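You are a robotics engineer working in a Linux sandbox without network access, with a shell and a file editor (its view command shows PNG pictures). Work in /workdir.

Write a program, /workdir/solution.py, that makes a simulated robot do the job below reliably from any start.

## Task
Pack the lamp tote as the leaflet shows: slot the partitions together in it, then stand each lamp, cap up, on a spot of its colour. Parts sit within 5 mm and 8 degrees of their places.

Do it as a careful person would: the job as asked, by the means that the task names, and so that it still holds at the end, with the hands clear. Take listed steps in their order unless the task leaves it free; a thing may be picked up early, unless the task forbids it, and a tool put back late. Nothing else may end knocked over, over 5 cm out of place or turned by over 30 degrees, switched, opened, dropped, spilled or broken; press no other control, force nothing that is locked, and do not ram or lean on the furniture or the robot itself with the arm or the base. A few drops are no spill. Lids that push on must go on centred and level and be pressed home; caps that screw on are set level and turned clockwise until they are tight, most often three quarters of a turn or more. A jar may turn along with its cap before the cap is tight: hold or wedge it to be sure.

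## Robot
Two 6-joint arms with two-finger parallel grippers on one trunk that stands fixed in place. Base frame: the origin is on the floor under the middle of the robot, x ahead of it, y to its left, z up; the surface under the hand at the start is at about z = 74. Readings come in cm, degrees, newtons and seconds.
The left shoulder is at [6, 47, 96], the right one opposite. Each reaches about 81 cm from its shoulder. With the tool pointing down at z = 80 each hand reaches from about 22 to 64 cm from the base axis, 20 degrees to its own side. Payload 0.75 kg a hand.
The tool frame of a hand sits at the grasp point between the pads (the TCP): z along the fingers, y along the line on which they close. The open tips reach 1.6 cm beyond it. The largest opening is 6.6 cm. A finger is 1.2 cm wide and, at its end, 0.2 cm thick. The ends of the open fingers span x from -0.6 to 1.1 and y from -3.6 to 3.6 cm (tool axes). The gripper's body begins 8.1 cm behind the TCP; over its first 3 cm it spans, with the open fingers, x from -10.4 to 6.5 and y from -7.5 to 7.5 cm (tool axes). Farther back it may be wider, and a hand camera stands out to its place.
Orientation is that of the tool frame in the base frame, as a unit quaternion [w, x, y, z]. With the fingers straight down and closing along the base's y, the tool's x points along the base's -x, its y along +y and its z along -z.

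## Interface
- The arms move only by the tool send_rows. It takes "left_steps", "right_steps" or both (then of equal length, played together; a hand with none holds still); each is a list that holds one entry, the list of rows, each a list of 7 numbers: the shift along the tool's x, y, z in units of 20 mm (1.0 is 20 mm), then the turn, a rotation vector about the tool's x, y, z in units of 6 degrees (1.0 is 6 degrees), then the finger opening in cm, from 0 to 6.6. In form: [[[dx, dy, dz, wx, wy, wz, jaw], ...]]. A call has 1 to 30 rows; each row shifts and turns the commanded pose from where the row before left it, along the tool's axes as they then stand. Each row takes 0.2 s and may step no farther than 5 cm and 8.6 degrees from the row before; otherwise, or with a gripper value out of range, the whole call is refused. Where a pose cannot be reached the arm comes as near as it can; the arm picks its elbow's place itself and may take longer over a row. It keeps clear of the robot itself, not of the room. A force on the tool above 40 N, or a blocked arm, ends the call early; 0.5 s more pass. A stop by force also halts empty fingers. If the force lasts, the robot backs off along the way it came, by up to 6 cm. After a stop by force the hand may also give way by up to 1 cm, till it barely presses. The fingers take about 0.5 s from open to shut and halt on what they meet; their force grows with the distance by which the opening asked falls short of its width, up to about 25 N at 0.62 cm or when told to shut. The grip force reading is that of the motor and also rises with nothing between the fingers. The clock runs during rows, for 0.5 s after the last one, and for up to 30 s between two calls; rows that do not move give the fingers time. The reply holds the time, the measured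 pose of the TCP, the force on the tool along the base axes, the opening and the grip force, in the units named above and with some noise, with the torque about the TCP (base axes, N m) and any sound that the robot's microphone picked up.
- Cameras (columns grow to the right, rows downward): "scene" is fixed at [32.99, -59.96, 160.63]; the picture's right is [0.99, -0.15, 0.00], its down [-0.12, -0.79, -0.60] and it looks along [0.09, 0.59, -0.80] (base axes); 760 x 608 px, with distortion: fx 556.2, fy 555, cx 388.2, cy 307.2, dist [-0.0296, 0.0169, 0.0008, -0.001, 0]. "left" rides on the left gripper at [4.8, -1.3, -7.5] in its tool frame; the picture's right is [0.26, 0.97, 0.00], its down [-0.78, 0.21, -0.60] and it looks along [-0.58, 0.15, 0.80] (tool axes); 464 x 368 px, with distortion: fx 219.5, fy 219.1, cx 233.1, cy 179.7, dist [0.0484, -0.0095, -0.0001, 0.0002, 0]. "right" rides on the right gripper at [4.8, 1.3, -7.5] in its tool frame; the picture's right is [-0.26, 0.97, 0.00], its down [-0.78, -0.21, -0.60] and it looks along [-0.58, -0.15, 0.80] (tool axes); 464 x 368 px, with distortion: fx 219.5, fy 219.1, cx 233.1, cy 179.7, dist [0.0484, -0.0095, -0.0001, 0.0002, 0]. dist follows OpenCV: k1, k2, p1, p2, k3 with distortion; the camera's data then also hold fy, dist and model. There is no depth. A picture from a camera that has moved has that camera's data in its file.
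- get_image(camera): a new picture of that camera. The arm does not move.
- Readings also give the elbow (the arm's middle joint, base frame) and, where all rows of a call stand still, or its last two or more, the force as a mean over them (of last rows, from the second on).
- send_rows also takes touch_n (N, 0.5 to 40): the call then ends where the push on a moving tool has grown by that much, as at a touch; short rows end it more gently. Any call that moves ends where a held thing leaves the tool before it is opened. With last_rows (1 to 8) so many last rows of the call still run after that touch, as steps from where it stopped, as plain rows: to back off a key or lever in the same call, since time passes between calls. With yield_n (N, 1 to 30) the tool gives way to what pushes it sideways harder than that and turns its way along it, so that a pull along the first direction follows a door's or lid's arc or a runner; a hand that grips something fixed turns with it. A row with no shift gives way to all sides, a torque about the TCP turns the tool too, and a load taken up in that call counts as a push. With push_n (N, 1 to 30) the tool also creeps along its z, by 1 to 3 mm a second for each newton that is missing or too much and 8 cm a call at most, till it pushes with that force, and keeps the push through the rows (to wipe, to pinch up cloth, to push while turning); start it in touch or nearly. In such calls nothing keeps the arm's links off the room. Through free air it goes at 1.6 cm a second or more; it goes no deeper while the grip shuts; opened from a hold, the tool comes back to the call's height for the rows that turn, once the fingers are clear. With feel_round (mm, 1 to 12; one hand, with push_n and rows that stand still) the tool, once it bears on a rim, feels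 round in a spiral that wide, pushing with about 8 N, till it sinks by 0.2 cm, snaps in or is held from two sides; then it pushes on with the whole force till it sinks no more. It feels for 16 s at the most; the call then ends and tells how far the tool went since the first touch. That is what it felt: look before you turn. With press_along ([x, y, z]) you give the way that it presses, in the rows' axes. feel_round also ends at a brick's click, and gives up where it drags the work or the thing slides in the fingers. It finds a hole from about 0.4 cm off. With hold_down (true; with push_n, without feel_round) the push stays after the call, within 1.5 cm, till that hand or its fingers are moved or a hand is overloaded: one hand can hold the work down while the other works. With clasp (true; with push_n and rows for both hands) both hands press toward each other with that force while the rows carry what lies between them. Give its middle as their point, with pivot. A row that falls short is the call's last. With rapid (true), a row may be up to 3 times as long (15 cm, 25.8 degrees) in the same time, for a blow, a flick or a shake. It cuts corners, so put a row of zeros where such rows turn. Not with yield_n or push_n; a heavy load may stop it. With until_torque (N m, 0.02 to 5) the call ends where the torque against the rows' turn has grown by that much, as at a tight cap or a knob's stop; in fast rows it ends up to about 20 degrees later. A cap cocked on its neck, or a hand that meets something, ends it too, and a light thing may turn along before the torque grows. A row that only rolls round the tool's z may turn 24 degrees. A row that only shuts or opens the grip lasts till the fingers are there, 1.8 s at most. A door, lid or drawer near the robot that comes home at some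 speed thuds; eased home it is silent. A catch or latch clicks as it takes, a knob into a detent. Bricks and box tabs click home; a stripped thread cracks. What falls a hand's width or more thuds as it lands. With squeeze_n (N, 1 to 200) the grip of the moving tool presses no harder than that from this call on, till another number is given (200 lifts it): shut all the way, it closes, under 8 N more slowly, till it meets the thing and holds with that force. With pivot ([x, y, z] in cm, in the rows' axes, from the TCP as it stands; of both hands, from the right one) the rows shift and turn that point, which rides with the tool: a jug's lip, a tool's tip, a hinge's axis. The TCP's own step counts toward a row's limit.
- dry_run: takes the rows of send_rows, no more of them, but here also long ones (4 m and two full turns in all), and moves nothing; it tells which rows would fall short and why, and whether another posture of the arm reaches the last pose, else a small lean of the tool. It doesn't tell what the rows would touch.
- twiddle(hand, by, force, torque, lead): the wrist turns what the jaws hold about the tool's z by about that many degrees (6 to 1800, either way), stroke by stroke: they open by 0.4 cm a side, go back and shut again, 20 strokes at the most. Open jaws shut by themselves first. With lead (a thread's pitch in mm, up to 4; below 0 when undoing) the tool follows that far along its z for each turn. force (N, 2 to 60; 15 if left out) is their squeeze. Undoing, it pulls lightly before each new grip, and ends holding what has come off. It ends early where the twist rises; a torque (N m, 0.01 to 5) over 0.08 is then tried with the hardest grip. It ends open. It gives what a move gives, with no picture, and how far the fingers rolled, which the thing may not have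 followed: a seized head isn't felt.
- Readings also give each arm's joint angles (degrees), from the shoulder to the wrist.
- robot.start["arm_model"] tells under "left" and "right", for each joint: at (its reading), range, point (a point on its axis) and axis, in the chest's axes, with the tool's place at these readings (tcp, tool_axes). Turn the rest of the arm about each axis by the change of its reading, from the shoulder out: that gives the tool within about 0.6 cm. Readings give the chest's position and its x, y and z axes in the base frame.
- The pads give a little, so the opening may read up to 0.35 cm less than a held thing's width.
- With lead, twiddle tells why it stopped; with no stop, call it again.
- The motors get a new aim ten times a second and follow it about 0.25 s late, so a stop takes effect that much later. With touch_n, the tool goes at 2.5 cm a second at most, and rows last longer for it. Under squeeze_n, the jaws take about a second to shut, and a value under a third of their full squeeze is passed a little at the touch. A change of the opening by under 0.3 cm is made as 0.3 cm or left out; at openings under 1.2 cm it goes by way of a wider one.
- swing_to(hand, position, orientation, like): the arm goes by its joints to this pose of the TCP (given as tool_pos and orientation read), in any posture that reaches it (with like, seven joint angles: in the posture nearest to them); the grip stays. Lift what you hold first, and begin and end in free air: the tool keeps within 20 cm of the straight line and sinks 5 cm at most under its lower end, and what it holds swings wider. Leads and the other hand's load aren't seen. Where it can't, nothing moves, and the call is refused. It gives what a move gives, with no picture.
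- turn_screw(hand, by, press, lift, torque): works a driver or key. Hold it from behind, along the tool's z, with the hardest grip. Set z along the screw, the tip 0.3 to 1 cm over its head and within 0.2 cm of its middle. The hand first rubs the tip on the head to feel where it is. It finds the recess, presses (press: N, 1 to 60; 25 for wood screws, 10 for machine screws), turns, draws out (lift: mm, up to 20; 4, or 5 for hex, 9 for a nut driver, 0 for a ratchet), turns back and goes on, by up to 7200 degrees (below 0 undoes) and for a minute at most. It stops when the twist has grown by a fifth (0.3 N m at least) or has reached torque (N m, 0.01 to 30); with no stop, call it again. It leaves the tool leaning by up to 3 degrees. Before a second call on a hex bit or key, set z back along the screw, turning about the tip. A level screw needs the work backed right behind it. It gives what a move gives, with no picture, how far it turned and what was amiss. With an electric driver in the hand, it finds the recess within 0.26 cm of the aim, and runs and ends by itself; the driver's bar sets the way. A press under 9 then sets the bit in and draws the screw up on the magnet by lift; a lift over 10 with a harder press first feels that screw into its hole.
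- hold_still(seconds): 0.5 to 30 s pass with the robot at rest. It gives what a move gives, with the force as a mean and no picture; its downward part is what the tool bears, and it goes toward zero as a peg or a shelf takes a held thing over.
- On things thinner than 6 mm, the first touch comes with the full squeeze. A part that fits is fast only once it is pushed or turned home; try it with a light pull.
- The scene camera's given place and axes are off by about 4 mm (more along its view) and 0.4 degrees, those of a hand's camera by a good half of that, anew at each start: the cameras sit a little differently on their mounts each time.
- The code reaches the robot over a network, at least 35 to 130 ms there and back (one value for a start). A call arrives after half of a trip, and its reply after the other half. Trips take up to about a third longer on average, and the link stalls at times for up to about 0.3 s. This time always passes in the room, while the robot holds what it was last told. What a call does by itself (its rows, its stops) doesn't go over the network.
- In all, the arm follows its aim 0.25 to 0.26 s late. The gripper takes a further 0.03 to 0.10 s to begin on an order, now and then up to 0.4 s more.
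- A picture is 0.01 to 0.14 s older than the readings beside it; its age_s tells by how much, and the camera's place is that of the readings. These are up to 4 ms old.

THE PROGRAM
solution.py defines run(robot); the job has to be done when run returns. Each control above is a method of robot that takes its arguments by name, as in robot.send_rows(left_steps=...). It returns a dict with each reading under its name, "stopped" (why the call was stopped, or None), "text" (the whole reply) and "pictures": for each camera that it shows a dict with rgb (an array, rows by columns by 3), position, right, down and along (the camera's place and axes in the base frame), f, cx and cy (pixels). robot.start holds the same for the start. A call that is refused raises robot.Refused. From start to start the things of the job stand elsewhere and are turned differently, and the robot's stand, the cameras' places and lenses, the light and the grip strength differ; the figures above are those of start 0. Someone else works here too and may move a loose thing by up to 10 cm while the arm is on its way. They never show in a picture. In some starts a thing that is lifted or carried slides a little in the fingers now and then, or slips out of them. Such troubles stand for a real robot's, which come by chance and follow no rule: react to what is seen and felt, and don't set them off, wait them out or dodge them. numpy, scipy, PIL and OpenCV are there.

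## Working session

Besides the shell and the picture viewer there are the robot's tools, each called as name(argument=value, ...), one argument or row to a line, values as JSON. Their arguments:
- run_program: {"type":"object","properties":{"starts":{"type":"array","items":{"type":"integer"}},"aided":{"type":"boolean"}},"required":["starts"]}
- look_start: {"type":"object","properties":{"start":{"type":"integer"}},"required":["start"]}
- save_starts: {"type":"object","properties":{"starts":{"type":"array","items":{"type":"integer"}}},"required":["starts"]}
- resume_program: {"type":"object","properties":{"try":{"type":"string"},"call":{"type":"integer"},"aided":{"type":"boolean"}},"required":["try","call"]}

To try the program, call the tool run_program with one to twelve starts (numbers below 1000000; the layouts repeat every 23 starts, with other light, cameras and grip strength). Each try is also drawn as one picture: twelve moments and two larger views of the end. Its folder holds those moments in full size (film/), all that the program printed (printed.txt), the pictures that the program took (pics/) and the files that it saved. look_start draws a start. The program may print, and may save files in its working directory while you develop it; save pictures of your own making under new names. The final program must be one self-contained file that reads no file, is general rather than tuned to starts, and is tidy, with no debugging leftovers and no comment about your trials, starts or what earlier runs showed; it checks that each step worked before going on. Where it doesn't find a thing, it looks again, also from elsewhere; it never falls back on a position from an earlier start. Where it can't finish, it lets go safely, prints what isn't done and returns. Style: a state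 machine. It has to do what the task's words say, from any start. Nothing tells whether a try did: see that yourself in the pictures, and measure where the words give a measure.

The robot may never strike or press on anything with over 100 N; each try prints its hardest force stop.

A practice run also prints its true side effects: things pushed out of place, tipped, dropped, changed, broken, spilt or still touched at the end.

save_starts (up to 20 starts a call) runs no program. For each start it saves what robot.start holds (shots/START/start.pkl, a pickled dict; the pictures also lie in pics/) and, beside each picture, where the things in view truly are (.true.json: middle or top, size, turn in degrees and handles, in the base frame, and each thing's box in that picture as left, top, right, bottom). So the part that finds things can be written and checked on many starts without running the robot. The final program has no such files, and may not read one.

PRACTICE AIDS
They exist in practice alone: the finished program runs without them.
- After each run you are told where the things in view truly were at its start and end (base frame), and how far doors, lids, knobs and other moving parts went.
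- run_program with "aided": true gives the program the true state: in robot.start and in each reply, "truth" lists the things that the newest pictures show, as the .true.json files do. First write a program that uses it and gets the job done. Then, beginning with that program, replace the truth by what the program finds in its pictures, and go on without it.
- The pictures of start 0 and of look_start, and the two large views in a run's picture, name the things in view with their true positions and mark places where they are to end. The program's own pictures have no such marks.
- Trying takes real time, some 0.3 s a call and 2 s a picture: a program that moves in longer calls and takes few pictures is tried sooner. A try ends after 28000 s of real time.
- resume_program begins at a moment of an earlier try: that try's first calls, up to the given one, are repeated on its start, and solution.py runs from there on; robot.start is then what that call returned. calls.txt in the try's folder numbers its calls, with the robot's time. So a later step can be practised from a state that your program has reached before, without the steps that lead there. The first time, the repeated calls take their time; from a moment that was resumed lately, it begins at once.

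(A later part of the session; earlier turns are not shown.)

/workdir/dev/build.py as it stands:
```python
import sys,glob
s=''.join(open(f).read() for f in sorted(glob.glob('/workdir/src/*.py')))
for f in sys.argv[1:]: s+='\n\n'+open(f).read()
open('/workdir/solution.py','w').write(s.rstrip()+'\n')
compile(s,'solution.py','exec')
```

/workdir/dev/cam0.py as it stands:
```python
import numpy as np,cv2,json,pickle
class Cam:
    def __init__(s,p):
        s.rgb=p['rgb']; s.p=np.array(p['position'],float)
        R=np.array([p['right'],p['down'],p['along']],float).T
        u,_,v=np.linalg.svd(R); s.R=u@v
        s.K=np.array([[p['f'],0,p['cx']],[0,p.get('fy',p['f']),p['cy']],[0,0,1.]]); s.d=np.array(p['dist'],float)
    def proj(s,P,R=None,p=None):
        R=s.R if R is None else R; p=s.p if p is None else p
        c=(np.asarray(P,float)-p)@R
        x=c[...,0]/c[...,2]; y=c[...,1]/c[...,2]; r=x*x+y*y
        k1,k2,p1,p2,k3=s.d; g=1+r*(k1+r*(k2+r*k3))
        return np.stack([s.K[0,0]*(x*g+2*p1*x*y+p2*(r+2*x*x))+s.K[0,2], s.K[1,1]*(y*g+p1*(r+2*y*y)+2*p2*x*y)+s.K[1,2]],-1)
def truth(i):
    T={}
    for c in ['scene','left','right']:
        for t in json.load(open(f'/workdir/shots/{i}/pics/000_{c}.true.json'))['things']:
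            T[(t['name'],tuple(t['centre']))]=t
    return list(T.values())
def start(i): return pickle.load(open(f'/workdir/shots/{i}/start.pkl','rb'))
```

```bash
cd /workdir && python dev/build.py && python dev/lint.py && wc -l solution.py && diff <(cat tmp/solution_031.py) solution.py | head -700
```

```text
2528 lines
2527 solution.py
743a744,768
>     def clearance(self, balls):
>         """About how far some balls, given in its own frame, keep from it."""
>         flank = np.c_[np.r_[self.z, np.linspace(self.NECK, self.HEIGHT, 12)], np.r_[self.r, np.full(12, self.CAP)]]
>         beside = np.maximum(np.hypot(balls[:, :1], balls[:, 1:2]) - flank[:, 1], 0)
>         return (np.hypot(beside, balls[:, 2:3] - flank[:, 0]) - balls[:, 3:]).min()
> 
>     def sweeps(self, T):
>         """Grips from which the open fingers can sweep it along where it lies, each with the shift that does so.
> 
>         They draw it back by the neck, push it on by the face, or roll it aside with one tip behind the cap.
>         """
>         level = flat_pose(*T[:2, 3], np.arctan2(T[1, 2], T[0, 2]))
>         ways = [((along, 0, 1.0), 0, (-5.5, 0, 0)) for along in (5.0, 5.7)]
>         for side in (-1, 1):
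>             ways += [((-2.0, 0.4 * side, 1.8), 0, (7.5, 2 * side, 0))]
>             ways += [((along, -behind * side, height), side, (0, 4.5 * side, 0))
>                      for along, behind, height in ((5.4, 1.15, 2.0), (6.2, 1.15, 2.0), (5.8, 0.85, 2.25))]
>         for (tip, side, shift), tilt, lean, flipped in itertools.product(
>                 ways, range(-45, 46, 15), (-20, 0, 20), (0, 1)):
>             R = turn_x(lean * DEG) @ tool_axes(0, tilt * DEG, flipped)
>             middle = tip + R[:, 1] * np.sign(R[1, 1]) * side * self.jaw(T) / 2
>             grip = inv(T) @ level @ pose(R, middle - 1.6 * R[:, 2])
>             if self.clearance(moved_balls(grip, hand_balls(self.jaw(T)))) > -0.35:
>                 yield grip, level[:3, :3] @ shift
> 
1473a1499
>             least = fit.share if known and fit.good(0.62, 50) else 0
1476c1502
<                 if rival.hits * rival.share > 1.1 * fit.hits * fit.share:
---
>                 if rival.share > least and rival.hits * rival.share > 1.1 * fit.hits * fit.share:
1479c1505
<             return None if known and fit.good(0.5, 50) and distance(fit.T, self.rig.tote) < 0.4 else False
---
>             return None if known and fit.good(0.5, 30) and distance(fit.T, self.rig.tote) < 0.4 else False
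1503c1529,1530
<         return fit.good()
---
>         # From above a holder shows brown on brown, so less of its outline is asked for as long as it has not moved.
>         return fit.good() or thing.shape in HOLDERS and fit.good(0.38, 45) and distance(fit.T, thing.T) < 0.2
1786a1814,1836
>     def best_move(self, things, goals):
>         """Which thing to take to which place next, and the access to it; that is None if no grip serves."""
>         for slack in (1.0, 0.3):
>             targets = {goal: self.sites(things[0], self.rig.tote @ goal.T, self.tote, slack) for goal in goals}
>             sources = {thing: self.sites(thing, self.where(thing), thing.base, slack) for thing in things}
>             plans = {(thing, goal): self.direct(sources[thing], targets[goal]) for thing in things for goal in goals}
>             if min(cost for cost, _ in plans.values()) > DETOUR_COST + 2:
>                 self.find_clearings()
>                 for thing, goal in plans:
>                     detour = self.indirect(thing, sources[thing], targets[goal])
>                     plans[thing, goal] = min(plans[thing, goal], detour, key=first)
>                     if detour[0] < DETOUR_COST + 5:
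>                         break
> 
>             def total(pair):
>                 rest = [min(plans[later][0], 8) for later in plans if not set(later) & set(pair)]
>                 return plans[pair][0] + 1.05 * min(rest, default=0)
> 
>             best = min(plans, key=total)
>             if plans[best][1] is not None:
>                 break
>         return (*best, plans[best][1])
> 
1805a1856,1868
>     def sweeping(self, thing):
>         """The like for a fallen lamp whose cap lies too near something to be gripped: the fingers sweep it clear."""
>         room, options = self.space(0, without=[thing]), []
>         sites = [Site(self, arm, thing, thing.T, None, 0.2, [np.eye(4)]) for arm in self.arms]
>         for grip, way in thing.shape.sweeps(thing.T):
>             places = [shifted(thing.T, way * t) for t in (0.3, 0.6, 1)]
>             gaps = np.array([room.gaps(moved_balls(place, thing.shape.balls())) for place in places])
>             for site in sites if gaps.min() > -0.3 else []:
>                 take = site.access(grip)
>                 if take and all(np.isfinite(site.crowding(place @ grip, grip)) for place in places):
>                     options.append((take.cost - 3 * min(gaps[-1, -1], 2.5), take, np.r_[0, 0, 0, way]))
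>         return min(options, key=first, default=(0, None, None))[1:]
> 
1848,1858d1910
<     def obstacle(self, spots):
<         """The nearest lamp that stands close by one of these spots and can be set aside, with the access to it."""
<         self.find_clearings(spots)
<         lamps = [(cdist([thing.T[:2, 3]], spots).min(), thing) for thing in self.contents(None) if thing.shape.round]
<         for far, thing in sorted(lamps, key=first):
<             for site in self.sites(thing, thing.T, None, 0.5).values() if 1 < far < 14 else []:
<                 for _, take in site.options()[:4]:
<                     if self.aside(take.arm, thing, take.grip):
<                         return thing, take
<         return None, None
< 
1957c2009
<     MAX_TROUBLES = 6
---
>     MAX_TROUBLES, MAX_STEPS = 6, 400
1965c2017
<         self.shun, self.put_off = [], set()
---
>         self.due, self.shun, self.put_off = [], [], set()
1967c2019
<         self.corrections = self.misses = 0
---
>         self.steps = self.corrections = self.misses = 0
1971a2024
>             self.steps += 1
1990c2043
<         return self.troubles >= self.MAX_TROUBLES
---
>         return self.troubles >= self.MAX_TROUBLES or self.steps > self.MAX_STEPS
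2014,2015c2067,2085
<     def doubt(self, thing):
<         """Give up on where a thing was thought to be, and note where to start looking for it."""
---
>     def lamps_near(self, spots, reach):
>         """The lamps on the table, not yet due, that stand close by one of these spots; the nearest first."""
>         lamps = [(cdist([thing.T[:2, 3]], spots).min(), thing) for thing in self.contents(None) if thing.shape.round]
>         return [thing for far, thing in sorted(lamps, key=first) if far < reach and thing not in self.due]
> 
>     def clear_away(self, lamps, shun):
>         """Plan to set the first of these lamps aside that can be, far from the spots to shun; tell whether any can."""
>         for thing in lamps:
>             self.find_clearings(shun)
>             for site in self.sites(thing, self.where(thing), thing.base, 0.4).values():
>                 for _, take in site.options()[:4]:
>                     if self.aside(take.arm, thing, take.grip):
>                         self.thing, self.goal, self.take, self.shun = thing, None, take, shun
>                         self.troubles += 0.5
>                         return True
>         return False
> 
>     def forget(self, thing):
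>         """Strike a thing off the list, and note where to start looking for it."""
2016a2087,2090
>         self.things = [t for t in self.things if t is not thing]
> 
>     def doubt(self, thing):
>         """Give up on where a thing was thought to be."""
2018c2092
<             self.things = [t for t in self.things if t is not thing]
---
>             self.forget(thing)
2020c2094
<             (thing.base or thing).doubted = True
---
>             self.hint, (thing.base or thing).doubted = self.where(thing)[:2, 3], True
2197,2198c2271,2272
<         things, self.tow_by, self.misses = self.unpacked(goals[0].shape), None, 0
<         if not things:
---
>         self.due, self.tow_by, self.misses = self.unpacked(goals[0].shape), None, 0
>         if not self.due:
2201,2219c2275,2289
<         self.corrections += things[0].base is self.tote
<         for slack in (1.0, 0.3):
<             targets = {goal: self.sites(things[0], self.rig.tote @ goal.T, self.tote, slack) for goal in goals}
<             sources = {thing: self.sites(thing, self.where(thing), thing.base, slack) for thing in things}
<             plans = {(thing, goal): self.direct(sources[thing], targets[goal]) for thing in things for goal in goals}
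<             if min(cost for cost, _ in plans.values()) > DETOUR_COST + 2:
<                 self.find_clearings()
<                 for thing, goal in plans:
<                     detour = self.indirect(thing, sources[thing], targets[goal])
<                     plans[thing, goal] = min(plans[thing, goal], detour, key=first)
<                     if detour[0] < DETOUR_COST + 5:
<                         break
< 
<             def total(pair):
<                 rest = [min(plans[later][0], 8) for later in plans if not set(later) & set(pair)]
<                 return plans[pair][0] + 1.05 * min(rest, default=0)
< 
<             self.thing, self.goal = min(plans, key=total)
<             self.take = plans[self.thing, self.goal][1]
---
>         strays = [lamp for shape in LAMPS for lamp in self.unpacked(shape) if lamp.base is self.tote]
>         self.corrections += self.due[0].base is self.tote
>         if self.clear_away([lamp for lamp in strays if lamp not in self.due], []):
>             return self.fetch
>         self.thing, self.goal, self.take = self.best_move(self.due, goals)
>         return self.make_room if self.take is None else self.fetch
> 
>     def make_room(self):
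>         spots = [T[:2, 3] for T in (self.where(self.due[0]), self.rig.tote @ self.goal.T)]
>         for thing in self.due:
>             if thing.base is not None and thing.base.shape in HOLDERS:
>                 self.thing, (self.take, self.tow_by) = thing, self.towing(thing)
>             elif thing.base is None and thing.T[2, 2] < 0:
>                 if not self.clear_away(self.lamps_near([apply(thing.T, 6 * UP)[:2]], 7), spots):
>                     self.thing, (self.take, self.tow_by) = thing, self.sweeping(thing)
2222,2231c2292,2293
<         for self.thing in things:
<             if self.thing.base is not None and self.thing.base.shape in HOLDERS:
<                 self.take, self.tow_by = self.towing(self.thing)
<                 if self.take is not None:
<                     return self.fetch
<         self.shun = [T[:2, 3] for T in [self.where(things[0]), self.rig.tote @ goals[0].T]]
<         self.goal, (self.thing, self.take) = None, self.obstacle(self.shun)
<         if self.take is None:
<             raise Trouble('no grip is found for the %s' % goals[0].shape.name)
<         self.troubles += 0.5
---
>         if not self.clear_away(self.lamps_near(spots, 14), spots):
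>             raise Trouble('no grip is found for the %s' % self.goal.shape.name)
2239c2301,2302
<             self.recheck([view])
---
>             if thing in self.recheck([view]) and thing.shape.round:
>                 self.doubt(thing)
2262a2326,2327
>         if arm.miss(T) <= 0.5 and thing.shape.round and self.tow_by is not None:
>             return self.sweep
2264a2330,2331
>             if thing.shape.round:
>                 self.forget(thing)
2267a2335,2336
>         if thing.base is self.tote and not thing.shape.round and self.goal.error(thing.T)[0] < 1.0:
>             return self.straighten
2284a2354,2371
>     def sweep(self):
>         arm, thing = self.take.arm, self.thing
>         thing.T = twisted(thing.T, self.tow_by)
>         self.forget(thing)
>         self.troubles += 0.5
>         self.glide(arm, thing.T @ self.take.grip, 0.4, False)
>         self.rise(arm, TABLE_DEPTH)
>         return self.search
> 
>     def straighten(self):
>         arm, thing = self.carrier, self.thing
>         local = max((self.goal.T @ turn for turn in thing.shape.TURNS), key=lambda T: T[:3, 0] @ thing.T[:3, 0])
>         self.glide(arm, self.rig.tote @ local @ inv(arm.hold), 0.4, False)
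>         self.let_go(arm, self.tote, self.rig.tote @ local, TOTE_DEPTH)
>         self.rig.loosen_tote(0.2, 1.0)
>         self.recheck(self.circle([apply(self.where(thing), 4 * UP)] * 2))
>         return self.choose
> 
2400,2401c2487
<                 self.hint = self.where(arm.load)[:2, 3]
<                 self.things.remove(arm.load)
---
>                 self.forget(arm.load)
```

```bash
cd /workdir && cat dev/plantest.py && cat dev/endchk.py && head -c 1500 tmp/e031.txt && nproc
```

```text
import sys; sys.path.insert(0,'/workdir/dev')
from lib import *
import cam0, traceback
LEAF=pickle.load(open('/workdir/tmp/leaf.pkl','rb')); LEAF[14]=flat_pose(76,-5,0)
class R:
    class Refused(Exception): pass
    def __init__(s,i): s.start=cam0.start(i)
def follow(a,path,learn=True): a.q=path[-1]; a.width=a.jaw; a.n=getattr(a,'n',0)+len(path); return True
def grip(a,jaw,sq=200): a.jaw=a.width=(jaw or (2.5 if a.J.thing.shape.round else .2))
Arm.follow=follow; Arm.grip=grip
class V: pass
def look(J,arm,w=0):
    v=V(); v.confirms=J.things; v.denies=[]; return v
Job.look=look; Job.snap=lambda J,a:None; Job.fit_load=lambda *a:True; Job.watch=lambda *a:[]; Job.recheck=lambda *a:[]; Job.fit_seated=lambda *a:None; Job.circle=lambda *a:[]
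def acc(t):
    G=t.grip; p=apply(G,PAD*UP)
    return '%s%s%.0f%s'%(t.arm.side[0].upper(),'' if abs(p[0])<.01 else '(%.1f,%.1f)'%(p[0],p[2]),np.degrees(np.arccos(-G[2,2])),'f' if G[1,1]<0 else '')
def setup(i,move=None):
    J=Job(R(i)); tr=cam0.truth(i)
    for a in J.arms: a.J=J
    g=lambda n:[t for t in tr if n in t['name']]
    J.rig.put_tote(tp(g('tote')[0])); J.things.append(J.tote); J.things.append(Thing(LEAFLET,LEAF[i]))
    for h,n in zip(HOLDERS,('long','short')):
        ts=g(n); c=np.mean([t['centre'] for t in ts],0); H=Thing(h,flat_pose(c[0],c[1],ts[0]['yaw']*DEG)); J.things+=[H]+[Thing(h.plate,s,H) for s in h.seats]
    for l in LAMPS:
        ts=g(COLOURS[l.colour]+' ref')
        if len(ts)<2: print('  only',len(ts),l.name); ts=ts+[dict(centre=[30+6*l.colour,56,0],yaw=0)]*(2-len(ts))
        J.things+=[Thing(l,tp(t)) for t in ts]
    J.mat=(TABLE[:,0]>min(23,min(t['centre'][0] for t in tr)-3))&(abs(TABLE[:,1])<55)
    return J
def play(J,i):
    st=J.choose; o=[]; t0=time.time(); worst=0; n=0
    try:
        while st is not None and st!=J.finish and n<200:
            t=time.time(); nx=st(); worst=max(worst,time.time()-t); n+=1
            if nx==J.fetch: o.append('| '+J.thing.shape.name[:2]+' '+acc(J.take)+('/%.0f'%np.degrees(np.arccos(J.take.turn[2,2])) if J.take.turn[2,2]<.999 else ''))
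            if st==J.tow: o.append('TOW'+str(np.round(J.tow_by/([DEG]*3+[1]*3),1)[2:5]))
            if st==J.hand_over: o.append('~'+str(np.round(J.onward[3][:2,3])))
            if st==J.set_down and nx==J.choose: o.append('_'+str(np.round(J.onward[1][:2,3])))
            if st==J.insert and nx==J.choose: o.append('>'+acc(J.put)+':%.1f'%J.put.cost)
            st=nx
    except Trouble as e: o.append('TROUBLE %s %s'%(st.__name__,e))
    except Exception: traceback.print_exc()
    print(i,'%.0fs/%.0f'%(time.time()-t0,worst),' '.join(o),flush=True)
if __name__=='__main__':
    for i in map(int,sys.argv[1:]): play(setup(i),i)
import sys, numpy as np
# line: start | tote x y yaw | long x y z yaw | shorts (x y z yaw)* | lamps: colour x y z ...
def chk(line):
    parts=[p.split() for p in line.split('|')]
    s=parts[0][0]; tx,ty,yaw=map(float,parts[1]); a=np.radians(yaw)
    R=np.array([[np.cos(a),np.sin(a)],[-np.sin(a),np.cos(a)]])
    loc=lambda x,y: R@np.array([x-tx,y-ty])
    errs=[];angs=[]
    x,y,z,w=map(float,parts[2]); errs.append(('long',np.linalg.norm(np.r_[loc(x,y),z-76.9]))); angs.append(abs((w-yaw+90)%180-90))
    v=np.array(parts[3],float).reshape(-1,4); used=set()
    for x,y,z,w in v:
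        p=loc(x,y); k=int(np.argmin(abs(p[0]-5.7*np.array([-1.5,-.5,.5,1.5])))); used.add(k)
        errs.append(('short%d'%k,np.linalg.norm(np.r_[p-[5.7*(k-1.5),0],z-76.9]))); angs.append(abs((w-yaw)%180-90))
    L=parts[4]; spots=set()
    for i in range(0,len(L),4):
        k='rygbw'.index(L[i]); x,y,z=map(float,L[i+1:i+4]); p=loc(x,y); row=np.sign(p[1]); spots.add((k,row))
        errs.append((L[i],np.linalg.norm(np.r_[p-[5.7*(k-2),2.85*row],z-78.2])))
    worst=max(errs,key=lambda e:e[1])
    print(s,'shorts',len(used),'lamps',len(spots),'worst %s %.2f'%worst,'angle %.0f'%max(angs), 'over .35:',[(n,round(e,2)) for n,e in errs if e>.35])
for l in open(sys.argv[1]):
    if l.strip(): chk(l)
3000 | 38.9 -10.3 -92 | 38.9 -10.3 76.9 -92 | 38.8 -13.2 76.9 -2 38.7 -18.8 76.9 -2 39.1 -1.8 76.9 -2 38.9 -7.4 76.9 -2 | r 41.9 1.1 78.2 r 36.3 1.3 78.2 y 41.8 -4.8 78.2 y 36.2 -4.4 78.2 g 41.8 -10.3 78.2 g 36.0 -10.2 78.2 b 35.6 -15.8 78.2 b 41.4 -16.1 78.2 w 41.4 -21.7 78.2 w 35.7 -21.8 78.2
3001 | 50.7 -16.5 -88 | 50.7 -16.4 76.9 -88 | 50.8 -19.3 76.9 2 51.0 -25.0 76.9 2 50.4 -7.9 76.9 1 50.7 -13.6 76.9 2 | r 53.2 -4.9 78.2 r 47.5 -5.2 78.2 y 47.5 -10.8 78.2 y 53.4 -10.8 78.2 g 48.1 -16.7 78.2 g 53.7 -16.3 78.2 b 53.8 -22.1 78.2 b 48.1 -22.4 78.2 w 54.1 -27.7 78.2 w 48.3 -27.8 78.2
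3002 | 43.1 -6.1 -94 | 43.0 -6.0 76.9 -94 | 43.7 2.5 76.9 -4 42.9 -8.9 76.9 -4 42.5 -14.6 76.9 -4 43.3 -3.2 76.9 -5 | r 46.7 5.1 78.2 r 40.9 5.5 78.2 y 46.3 -0.7 78.2 y 40.5 -0.2 78.2 g 46.1 -6.2 78.2 g 40.2 -5.9 78.2 b 39.7 -11.6 78.2 b 45.6 -11.9 78.2 w 45.1 -17.5 78.2 w 39.5 -17.1 78.2
3003 | 37.4 -7.8 -86 | 37.4 -7.7 76.9 -86 | 37.6 -10.6 76.9 4 38.0 -16.2 76.9 3 36.9 0.8 76.9 4 37.2 -4.9 76.9 3 | r 39.5 3.7 78.2 r 33.8 3.3 78.2 y 34.4 -2.2 78.2 y 39.7 -2.1 78.2 g 40.2 -7.8 78.2 g 34.7 -7.8 78.2 b 35.0 -13.7 78.2 w 35.4 -19.4 78.2
3004 | 38.7 6.0 -81 | 38.8 5.9 76.9 -81 | 38.3 8.8 76.9 9 37.3 14.4 76.9 -169 39.2 3.0 76.9 9 40.1 -2.5 76.9 8 | r 39.6 17.8 78.2 r 34.3 16.9 78.2 y 40.5 12.3 78.2 y 35.0 11.3 78.2 g 36.1 5.5 78.2 g 41.6 6.3 78.2 b 42.6 0.9 78.2 b 37.0 -0.1 78.2 w 37.9 -5.6 78.2 w 43.6 -4.7 78.2
3005 | 43.3 -0.9 -87 | 43.3 -1.0 76.9 -86 | 42.7 7.6 76.9 4 43.1 1.9 76.9 4 43.4 -3.8 2
```

```bash
cd /workdir && nproc; (for g in "0 1 2 3 4 5" "6 7 8 9 10 11" "12 13 14 15 16 17" "18 19 20 21 22"; do timeout 560 python dev/plantest.py $g > tmp/pt_${g%% *}.txt 2>&1 & done; wait); cat tmp/pt_0.txt tmp/pt_6.txt tmp/pt_12.txt tmp/pt_18.txt | cut -c1-60 ; grep -c -E "TROUBLE|Traceback" tmp/pt_*.txt; grep -o "TOW[^]]*]" tmp/pt_*.txt
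```

```text
2
Traceback (most recent call last):
  File "/workdir/dev/plantest.py", line 35, in play
    t=time.time(); nx=st(); worst=max(worst,time.time()-t); 
                      ~~^^
  File "/workdir/src/k_job.py", line 342, in fetch
    arm.sync()
    ~~~~~~~~^^
  File "/workdir/src/g_arm.py", line 58, in sync
    self.take_readings(self.robot.swing_to(hand=self.side, p
                       ^^^^^^^^^^^^^^^^^^^
AttributeError: 'R' object has no attribute 'swing_to'
0 4s/4 | lo L(-11.4,3.5)20
Traceback (most recent call last):
  File "/workdir/dev/plantest.py", line 35, in play
    t=time.time(); nx=st(); worst=max(worst,time.time()-t); 
                      ~~^^
  File "/workdir/src/k_job.py", line 342, in fetch
    arm.sync()
    ~~~~~~~~^^
  File "/workdir/src/g_arm.py", line 58, in sync
    self.take_readings(self.robot.swing_to(hand=self.side, p
                       ^^^^^^^^^^^^^^^^^^^
AttributeError: 'R' object has no attribute 'swing_to'
1 4s/4 | lo R(-12.6,3.5)40
Traceback (most recent call last):
  File "/workdir/dev/plantest.py", line 35, in play
    t=time.time(); nx=st(); worst=max(worst,time.time()-t); 
                      ~~^^
  File "/workdir/src/k_job.py", line 342, in fetch
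    arm.sync()
    ~~~~~~~~^^
  File "/workdir/src/g_arm.py", line 58, in sync
    self.take_readings(self.robot.swing_to(hand=self.side, p
                       ^^^^^^^^^^^^^^^^^^^
AttributeError: 'R' object has no attribute 'swing_to'
2 5s/5 | lo R(-10.2,3.5)20
Traceback (most recent call last):
  File "/workdir/dev/plantest.py", line 35, in play
    t=time.time(); nx=st(); worst=max(worst,time.time()-t); 
                      ~~^^
  File "/workdir/src/k_job.py", line 342, in fetch
    arm.sync()
    ~~~~~~~~^^
  File "/workdir/src/g_arm.py", line 58, in sync
    self.take_readings(self.robot.swing_to(hand=self.side, p
                       ^^^^^^^^^^^^^^^^^^^
AttributeError: 'R' object has no attribute 'swing_to'
3 2s/2 | lo L(-10.2,3.5)30
Traceback (most recent call last):
  File "/workdir/dev/plantest.py", line 35, in play
    t=time.time(); nx=st(); worst=max(worst,time.time()-t); 
                      ~~^^
  File "/workdir/src/k_job.py", line 342, in fetch
    arm.sync()
    ~~~~~~~~^^
  File "/workdir/src/g_arm.py", line 58, in sync
    self.take_readings(self.robot.swing_to(hand=self.side, p
                       ^^^^^^^^^^^^^^^^^^^
AttributeError: 'R' object has no attribute 'swing_to'
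4 1s/1 | lo R(-5.4,3.5)10
Traceback (most recent call last):
  File "/workdir/dev/plantest.py", line 35, in play
    t=time.time(); nx=st(); worst=max(worst,time.time()-t); 
                      ~~^^
  File "/workdir/src/k_job.py", line 342, in fetch
    arm.sync()
    ~~~~~~~~^^
  File "/workdir/src/g_arm.py", line 58, in sync
    self.take_readings(self.robot.swing_to(hand=self.side, p
                       ^^^^^^^^^^^^^^^^^^^
AttributeError: 'R' object has no attribute 'swing_to'
5 1s/1 | lo R(-0.6,3.5)0
Traceback (most recent call last):
  File "/workdir/dev/plantest.py", line 35, in play
    t=time.time(); nx=st(); worst=max(worst,time.time()-t); 
                      ~~^^
  File "/workdir/src/k_job.py", line 342, in fetch
    arm.sync()
    ~~~~~~~~^^
  File "/workdir/src/g_arm.py", line 58, in sync
    self.take_readings(self.robot.swing_to(hand=self.side, p
                       ^^^^^^^^^^^^^^^^^^^
AttributeError: 'R' object has no attribute 'swing_to'
6 3s/3 | lo L(-10.2,3.5)20
Traceback (most recent call last):
  File "/workdir/dev/plantest.py", line 35, in play
    t=time.time(); nx=st(); worst=max(worst,time.time()-t); 
                      ~~^^
  File "/workdir/src/k_job.py", line 342, in fetch
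    arm.sync()
    ~~~~~~~~^^
  File "/workdir/src/g_arm.py", line 58, in sync
    self.take_readings(self.robot.swing_to(hand=self.side, p
                       ^^^^^^^^^^^^^^^^^^^
AttributeError: 'R' object has no attribute 'swing_to'
7 2s/2 | lo L(-6.6,3.5)20
Traceback (most recent call last):
  File "/workdir/dev/plantest.py", line 35, in play
    t=time.time(); nx=st(); worst=max(worst,time.time()-t); 
                      ~~^^
  File "/workdir/src/k_job.py", line 342, in fetch
    arm.sync()
    ~~~~~~~~^^
  File "/workdir/src/g_arm.py", line 58, in sync
    self.take_readings(self.robot.swing_to(hand=self.side, p
                       ^^^^^^^^^^^^^^^^^^^
AttributeError: 'R' object has no attribute 'swing_to'
8 1s/1 | lo R(-5.4,3.5)10
Traceback (most recent call last):
  File "/workdir/dev/plantest.py", line 35, in play
    t=time.time(); nx=st(); worst=max(worst,time.time()-t); 
                      ~~^^
  File "/workdir/src/k_job.py", line 342, in fetch
    arm.sync()
    ~~~~~~~~^^
  File "/workdir/src/g_arm.py", line 58, in sync
    self.take_readings(self.robot.swing_to(hand=self.side, p
                       ^^^^^^^^^^^^^^^^^^^
AttributeError: 'R' object has no attribute 'swing_to'
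9 5s/5 | lo L(-12.6,4.0)30
Traceback (most recent call last):
  File "/workdir/dev/plantest.py", line 35, in play
    t=time.time(); nx=st(); worst=max(worst,time.time()-t); 
                      ~~^^
  File "/workdir/src/k_job.py", line 342, in fetch
    arm.sync()
    ~~~~~~~~^^
  File "/workdir/src/g_arm.py", line 58, in sync
    self.take_readings(self.robot.swing_to(hand=self.side, p
                       ^^^^^^^^^^^^^^^^^^^
AttributeError: 'R' object has no attribute 'swing_to'
10 2s/2 | lo R(-4.2,3.5)20
Traceback (most recent call last):
  File "/workdir/dev/plantest.py", line 35, in play
    t=time.time(); nx=st(); worst=max(worst,time.time()-t); 
                      ~~^^
  File "/workdir/src/k_job.py", line 342, in fetch
    arm.sync()
    ~~~~~~~~^^
  File "/workdir/src/g_arm.py", line 58, in sync
    self.take_readings(self.robot.swing_to(hand=self.side, p
                       ^^^^^^^^^^^^^^^^^^^
AttributeError: 'R' object has no attribute 'swing_to'
11 1s/1 | lo R(-5.4,3.5)20
Traceback (most recent call last):
  File "/workdir/dev/plantest.py", line 35, in play
    t=time.time(); nx=st(); worst=max(worst,time.time()-t); 
                      ~~^^
  File "/workdir/src/k_job.py", line 342, in fetch
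    arm.sync()
    ~~~~~~~~^^
  File "/workdir/src/g_arm.py", line 58, in sync
    self.take_readings(self.robot.swing_to(hand=self.side, p
                       ^^^^^^^^^^^^^^^^^^^
AttributeError: 'R' object has no attribute 'swing_to'
12 3s/3 | lo L(-10.2,3.5)20
Traceback (most recent call last):
  File "/workdir/dev/plantest.py", line 35, in play
    t=time.time(); nx=st(); worst=max(worst,time.time()-t); 
                      ~~^^
  File "/workdir/src/k_job.py", line 342, in fetch
    arm.sync()
    ~~~~~~~~^^
  File "/workdir/src/g_arm.py", line 58, in sync
    self.take_readings(self.robot.swing_to(hand=self.side, p
                       ^^^^^^^^^^^^^^^^^^^
AttributeError: 'R' object has no attribute 'swing_to'
13 2s/2 | lo R(-4.2,3.5)10
Traceback (most recent call last):
  File "/workdir/dev/plantest.py", line 35, in play
    t=time.time(); nx=st(); worst=max(worst,time.time()-t); 
                      ~~^^
  File "/workdir/src/k_job.py", line 342, in fetch
    arm.sync()
    ~~~~~~~~^^
  File "/workdir/src/g_arm.py", line 58, in sync
    self.take_readings(self.robot.swing_to(hand=self.side, p
                       ^^^^^^^^^^^^^^^^^^^
AttributeError: 'R' object has no attribute 'swing_to'
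14 1s/1 | lo L(-6.6,3.5)10
Traceback (most recent call last):
  File "/workdir/dev/plantest.py", line 35, in play
    t=time.time(); nx=st(); worst=max(worst,time.time()-t); 
                      ~~^^
  File "/workdir/src/k_job.py", line 342, in fetch
    arm.sync()
    ~~~~~~~~^^
  File "/workdir/src/g_arm.py", line 58, in sync
    self.take_readings(self.robot.swing_to(hand=self.side, p
                       ^^^^^^^^^^^^^^^^^^^
AttributeError: 'R' object has no attribute 'swing_to'
15 3s/3 | lo L(-10.2,3.5)20
Traceback (most recent call last):
  File "/workdir/dev/plantest.py", line 35, in play
    t=time.time(); nx=st(); worst=max(worst,time.time()-t); 
                      ~~^^
  File "/workdir/src/k_job.py", line 342, in fetch
    arm.sync()
    ~~~~~~~~^^
  File "/workdir/src/g_arm.py", line 58, in sync
    self.take_readings(self.robot.swing_to(hand=self.side, p
                       ^^^^^^^^^^^^^^^^^^^
AttributeError: 'R' object has no attribute 'swing_to'
16 3s/3 | lo R(-5.4,3.5)10
Traceback (most recent call last):
  File "/workdir/dev/plantest.py", line 35, in play
    t=time.time(); nx=st(); worst=max(worst,time.time()-t); 
                      ~~^^
  File "/workdir/src/k_job.py", line 342, in fetch
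    arm.sync()
    ~~~~~~~~^^
  File "/workdir/src/g_arm.py", line 58, in sync
    self.take_readings(self.robot.swing_to(hand=self.side, p
                       ^^^^^^^^^^^^^^^^^^^
AttributeError: 'R' object has no attribute 'swing_to'
17 2s/2 | lo R(-4.2,3.5)10
Traceback (most recent call last):
  File "/workdir/dev/plantest.py", line 35, in play
    t=time.time(); nx=st(); worst=max(worst,time.time()-t); 
                      ~~^^
  File "/workdir/src/k_job.py", line 342, in fetch
    arm.sync()
    ~~~~~~~~^^
  File "/workdir/src/g_arm.py", line 58, in sync
    self.take_readings(self.robot.swing_to(hand=self.side, p
                       ^^^^^^^^^^^^^^^^^^^
AttributeError: 'R' object has no attribute 'swing_to'
18 3s/3 | lo R(-0.6,3.5)0
Traceback (most recent call last):
  File "/workdir/dev/plantest.py", line 35, in play
    t=time.time(); nx=st(); worst=max(worst,time.time()-t); 
                      ~~^^
  File "/workdir/src/k_job.py", line 342, in fetch
    arm.sync()
    ~~~~~~~~^^
  File "/workdir/src/g_arm.py", line 58, in sync
    self.take_readings(self.robot.swing_to(hand=self.side, p
                       ^^^^^^^^^^^^^^^^^^^
AttributeError: 'R' object has no attribute 'swing_to'
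19 2s/2 | lo R(-6.6,3.5)20
Traceback (most recent call last):
  File "/workdir/dev/plantest.py", line 35, in play
    t=time.time(); nx=st(); worst=max(worst,time.time()-t); 
                      ~~^^
  File "/workdir/src/k_job.py", line 342, in fetch
    arm.sync()
    ~~~~~~~~^^
  File "/workdir/src/g_arm.py", line 58, in sync
    self.take_readings(self.robot.swing_to(hand=self.side, p
                       ^^^^^^^^^^^^^^^^^^^
AttributeError: 'R' object has no attribute 'swing_to'
20 10s/8 | lo R(-12.6,4.0)30/8
Traceback (most recent call last):
  File "/workdir/dev/plantest.py", line 35, in play
    t=time.time(); nx=st(); worst=max(worst,time.time()-t); 
                      ~~^^
  File "/workdir/src/k_job.py", line 342, in fetch
    arm.sync()
    ~~~~~~~~^^
  File "/workdir/src/g_arm.py", line 58, in sync
    self.take_readings(self.robot.swing_to(hand=self.side, p
                       ^^^^^^^^^^^^^^^^^^^
AttributeError: 'R' object has no attribute 'swing_to'
21 1s/1 | lo L(-10.2,3.5)20
Traceback (most recent call last):
  File "/workdir/dev/plantest.py", line 35, in play
    t=time.time(); nx=st(); worst=max(worst,time.time()-t); 
                      ~~^^
  File "/workdir/src/k_job.py", line 342, in fetch
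    arm.sync()
    ~~~~~~~~^^
  File "/workdir/src/g_arm.py", line 58, in sync
    self.take_readings(self.robot.swing_to(hand=self.side, p
                       ^^^^^^^^^^^^^^^^^^^
AttributeError: 'R' object has no attribute 'swing_to'
22 2s/2 | lo L(-11.4,3.5)20
tmp/pt_0.txt:6
tmp/pt_12.txt:6
tmp/pt_18.txt:5
tmp/pt_6.txt:6
tmp/pt_a.txt:0
tmp/pt_b.txt:0
tmp/pt_b.txt:TOW[-8.  -1.7 -1.1]
```

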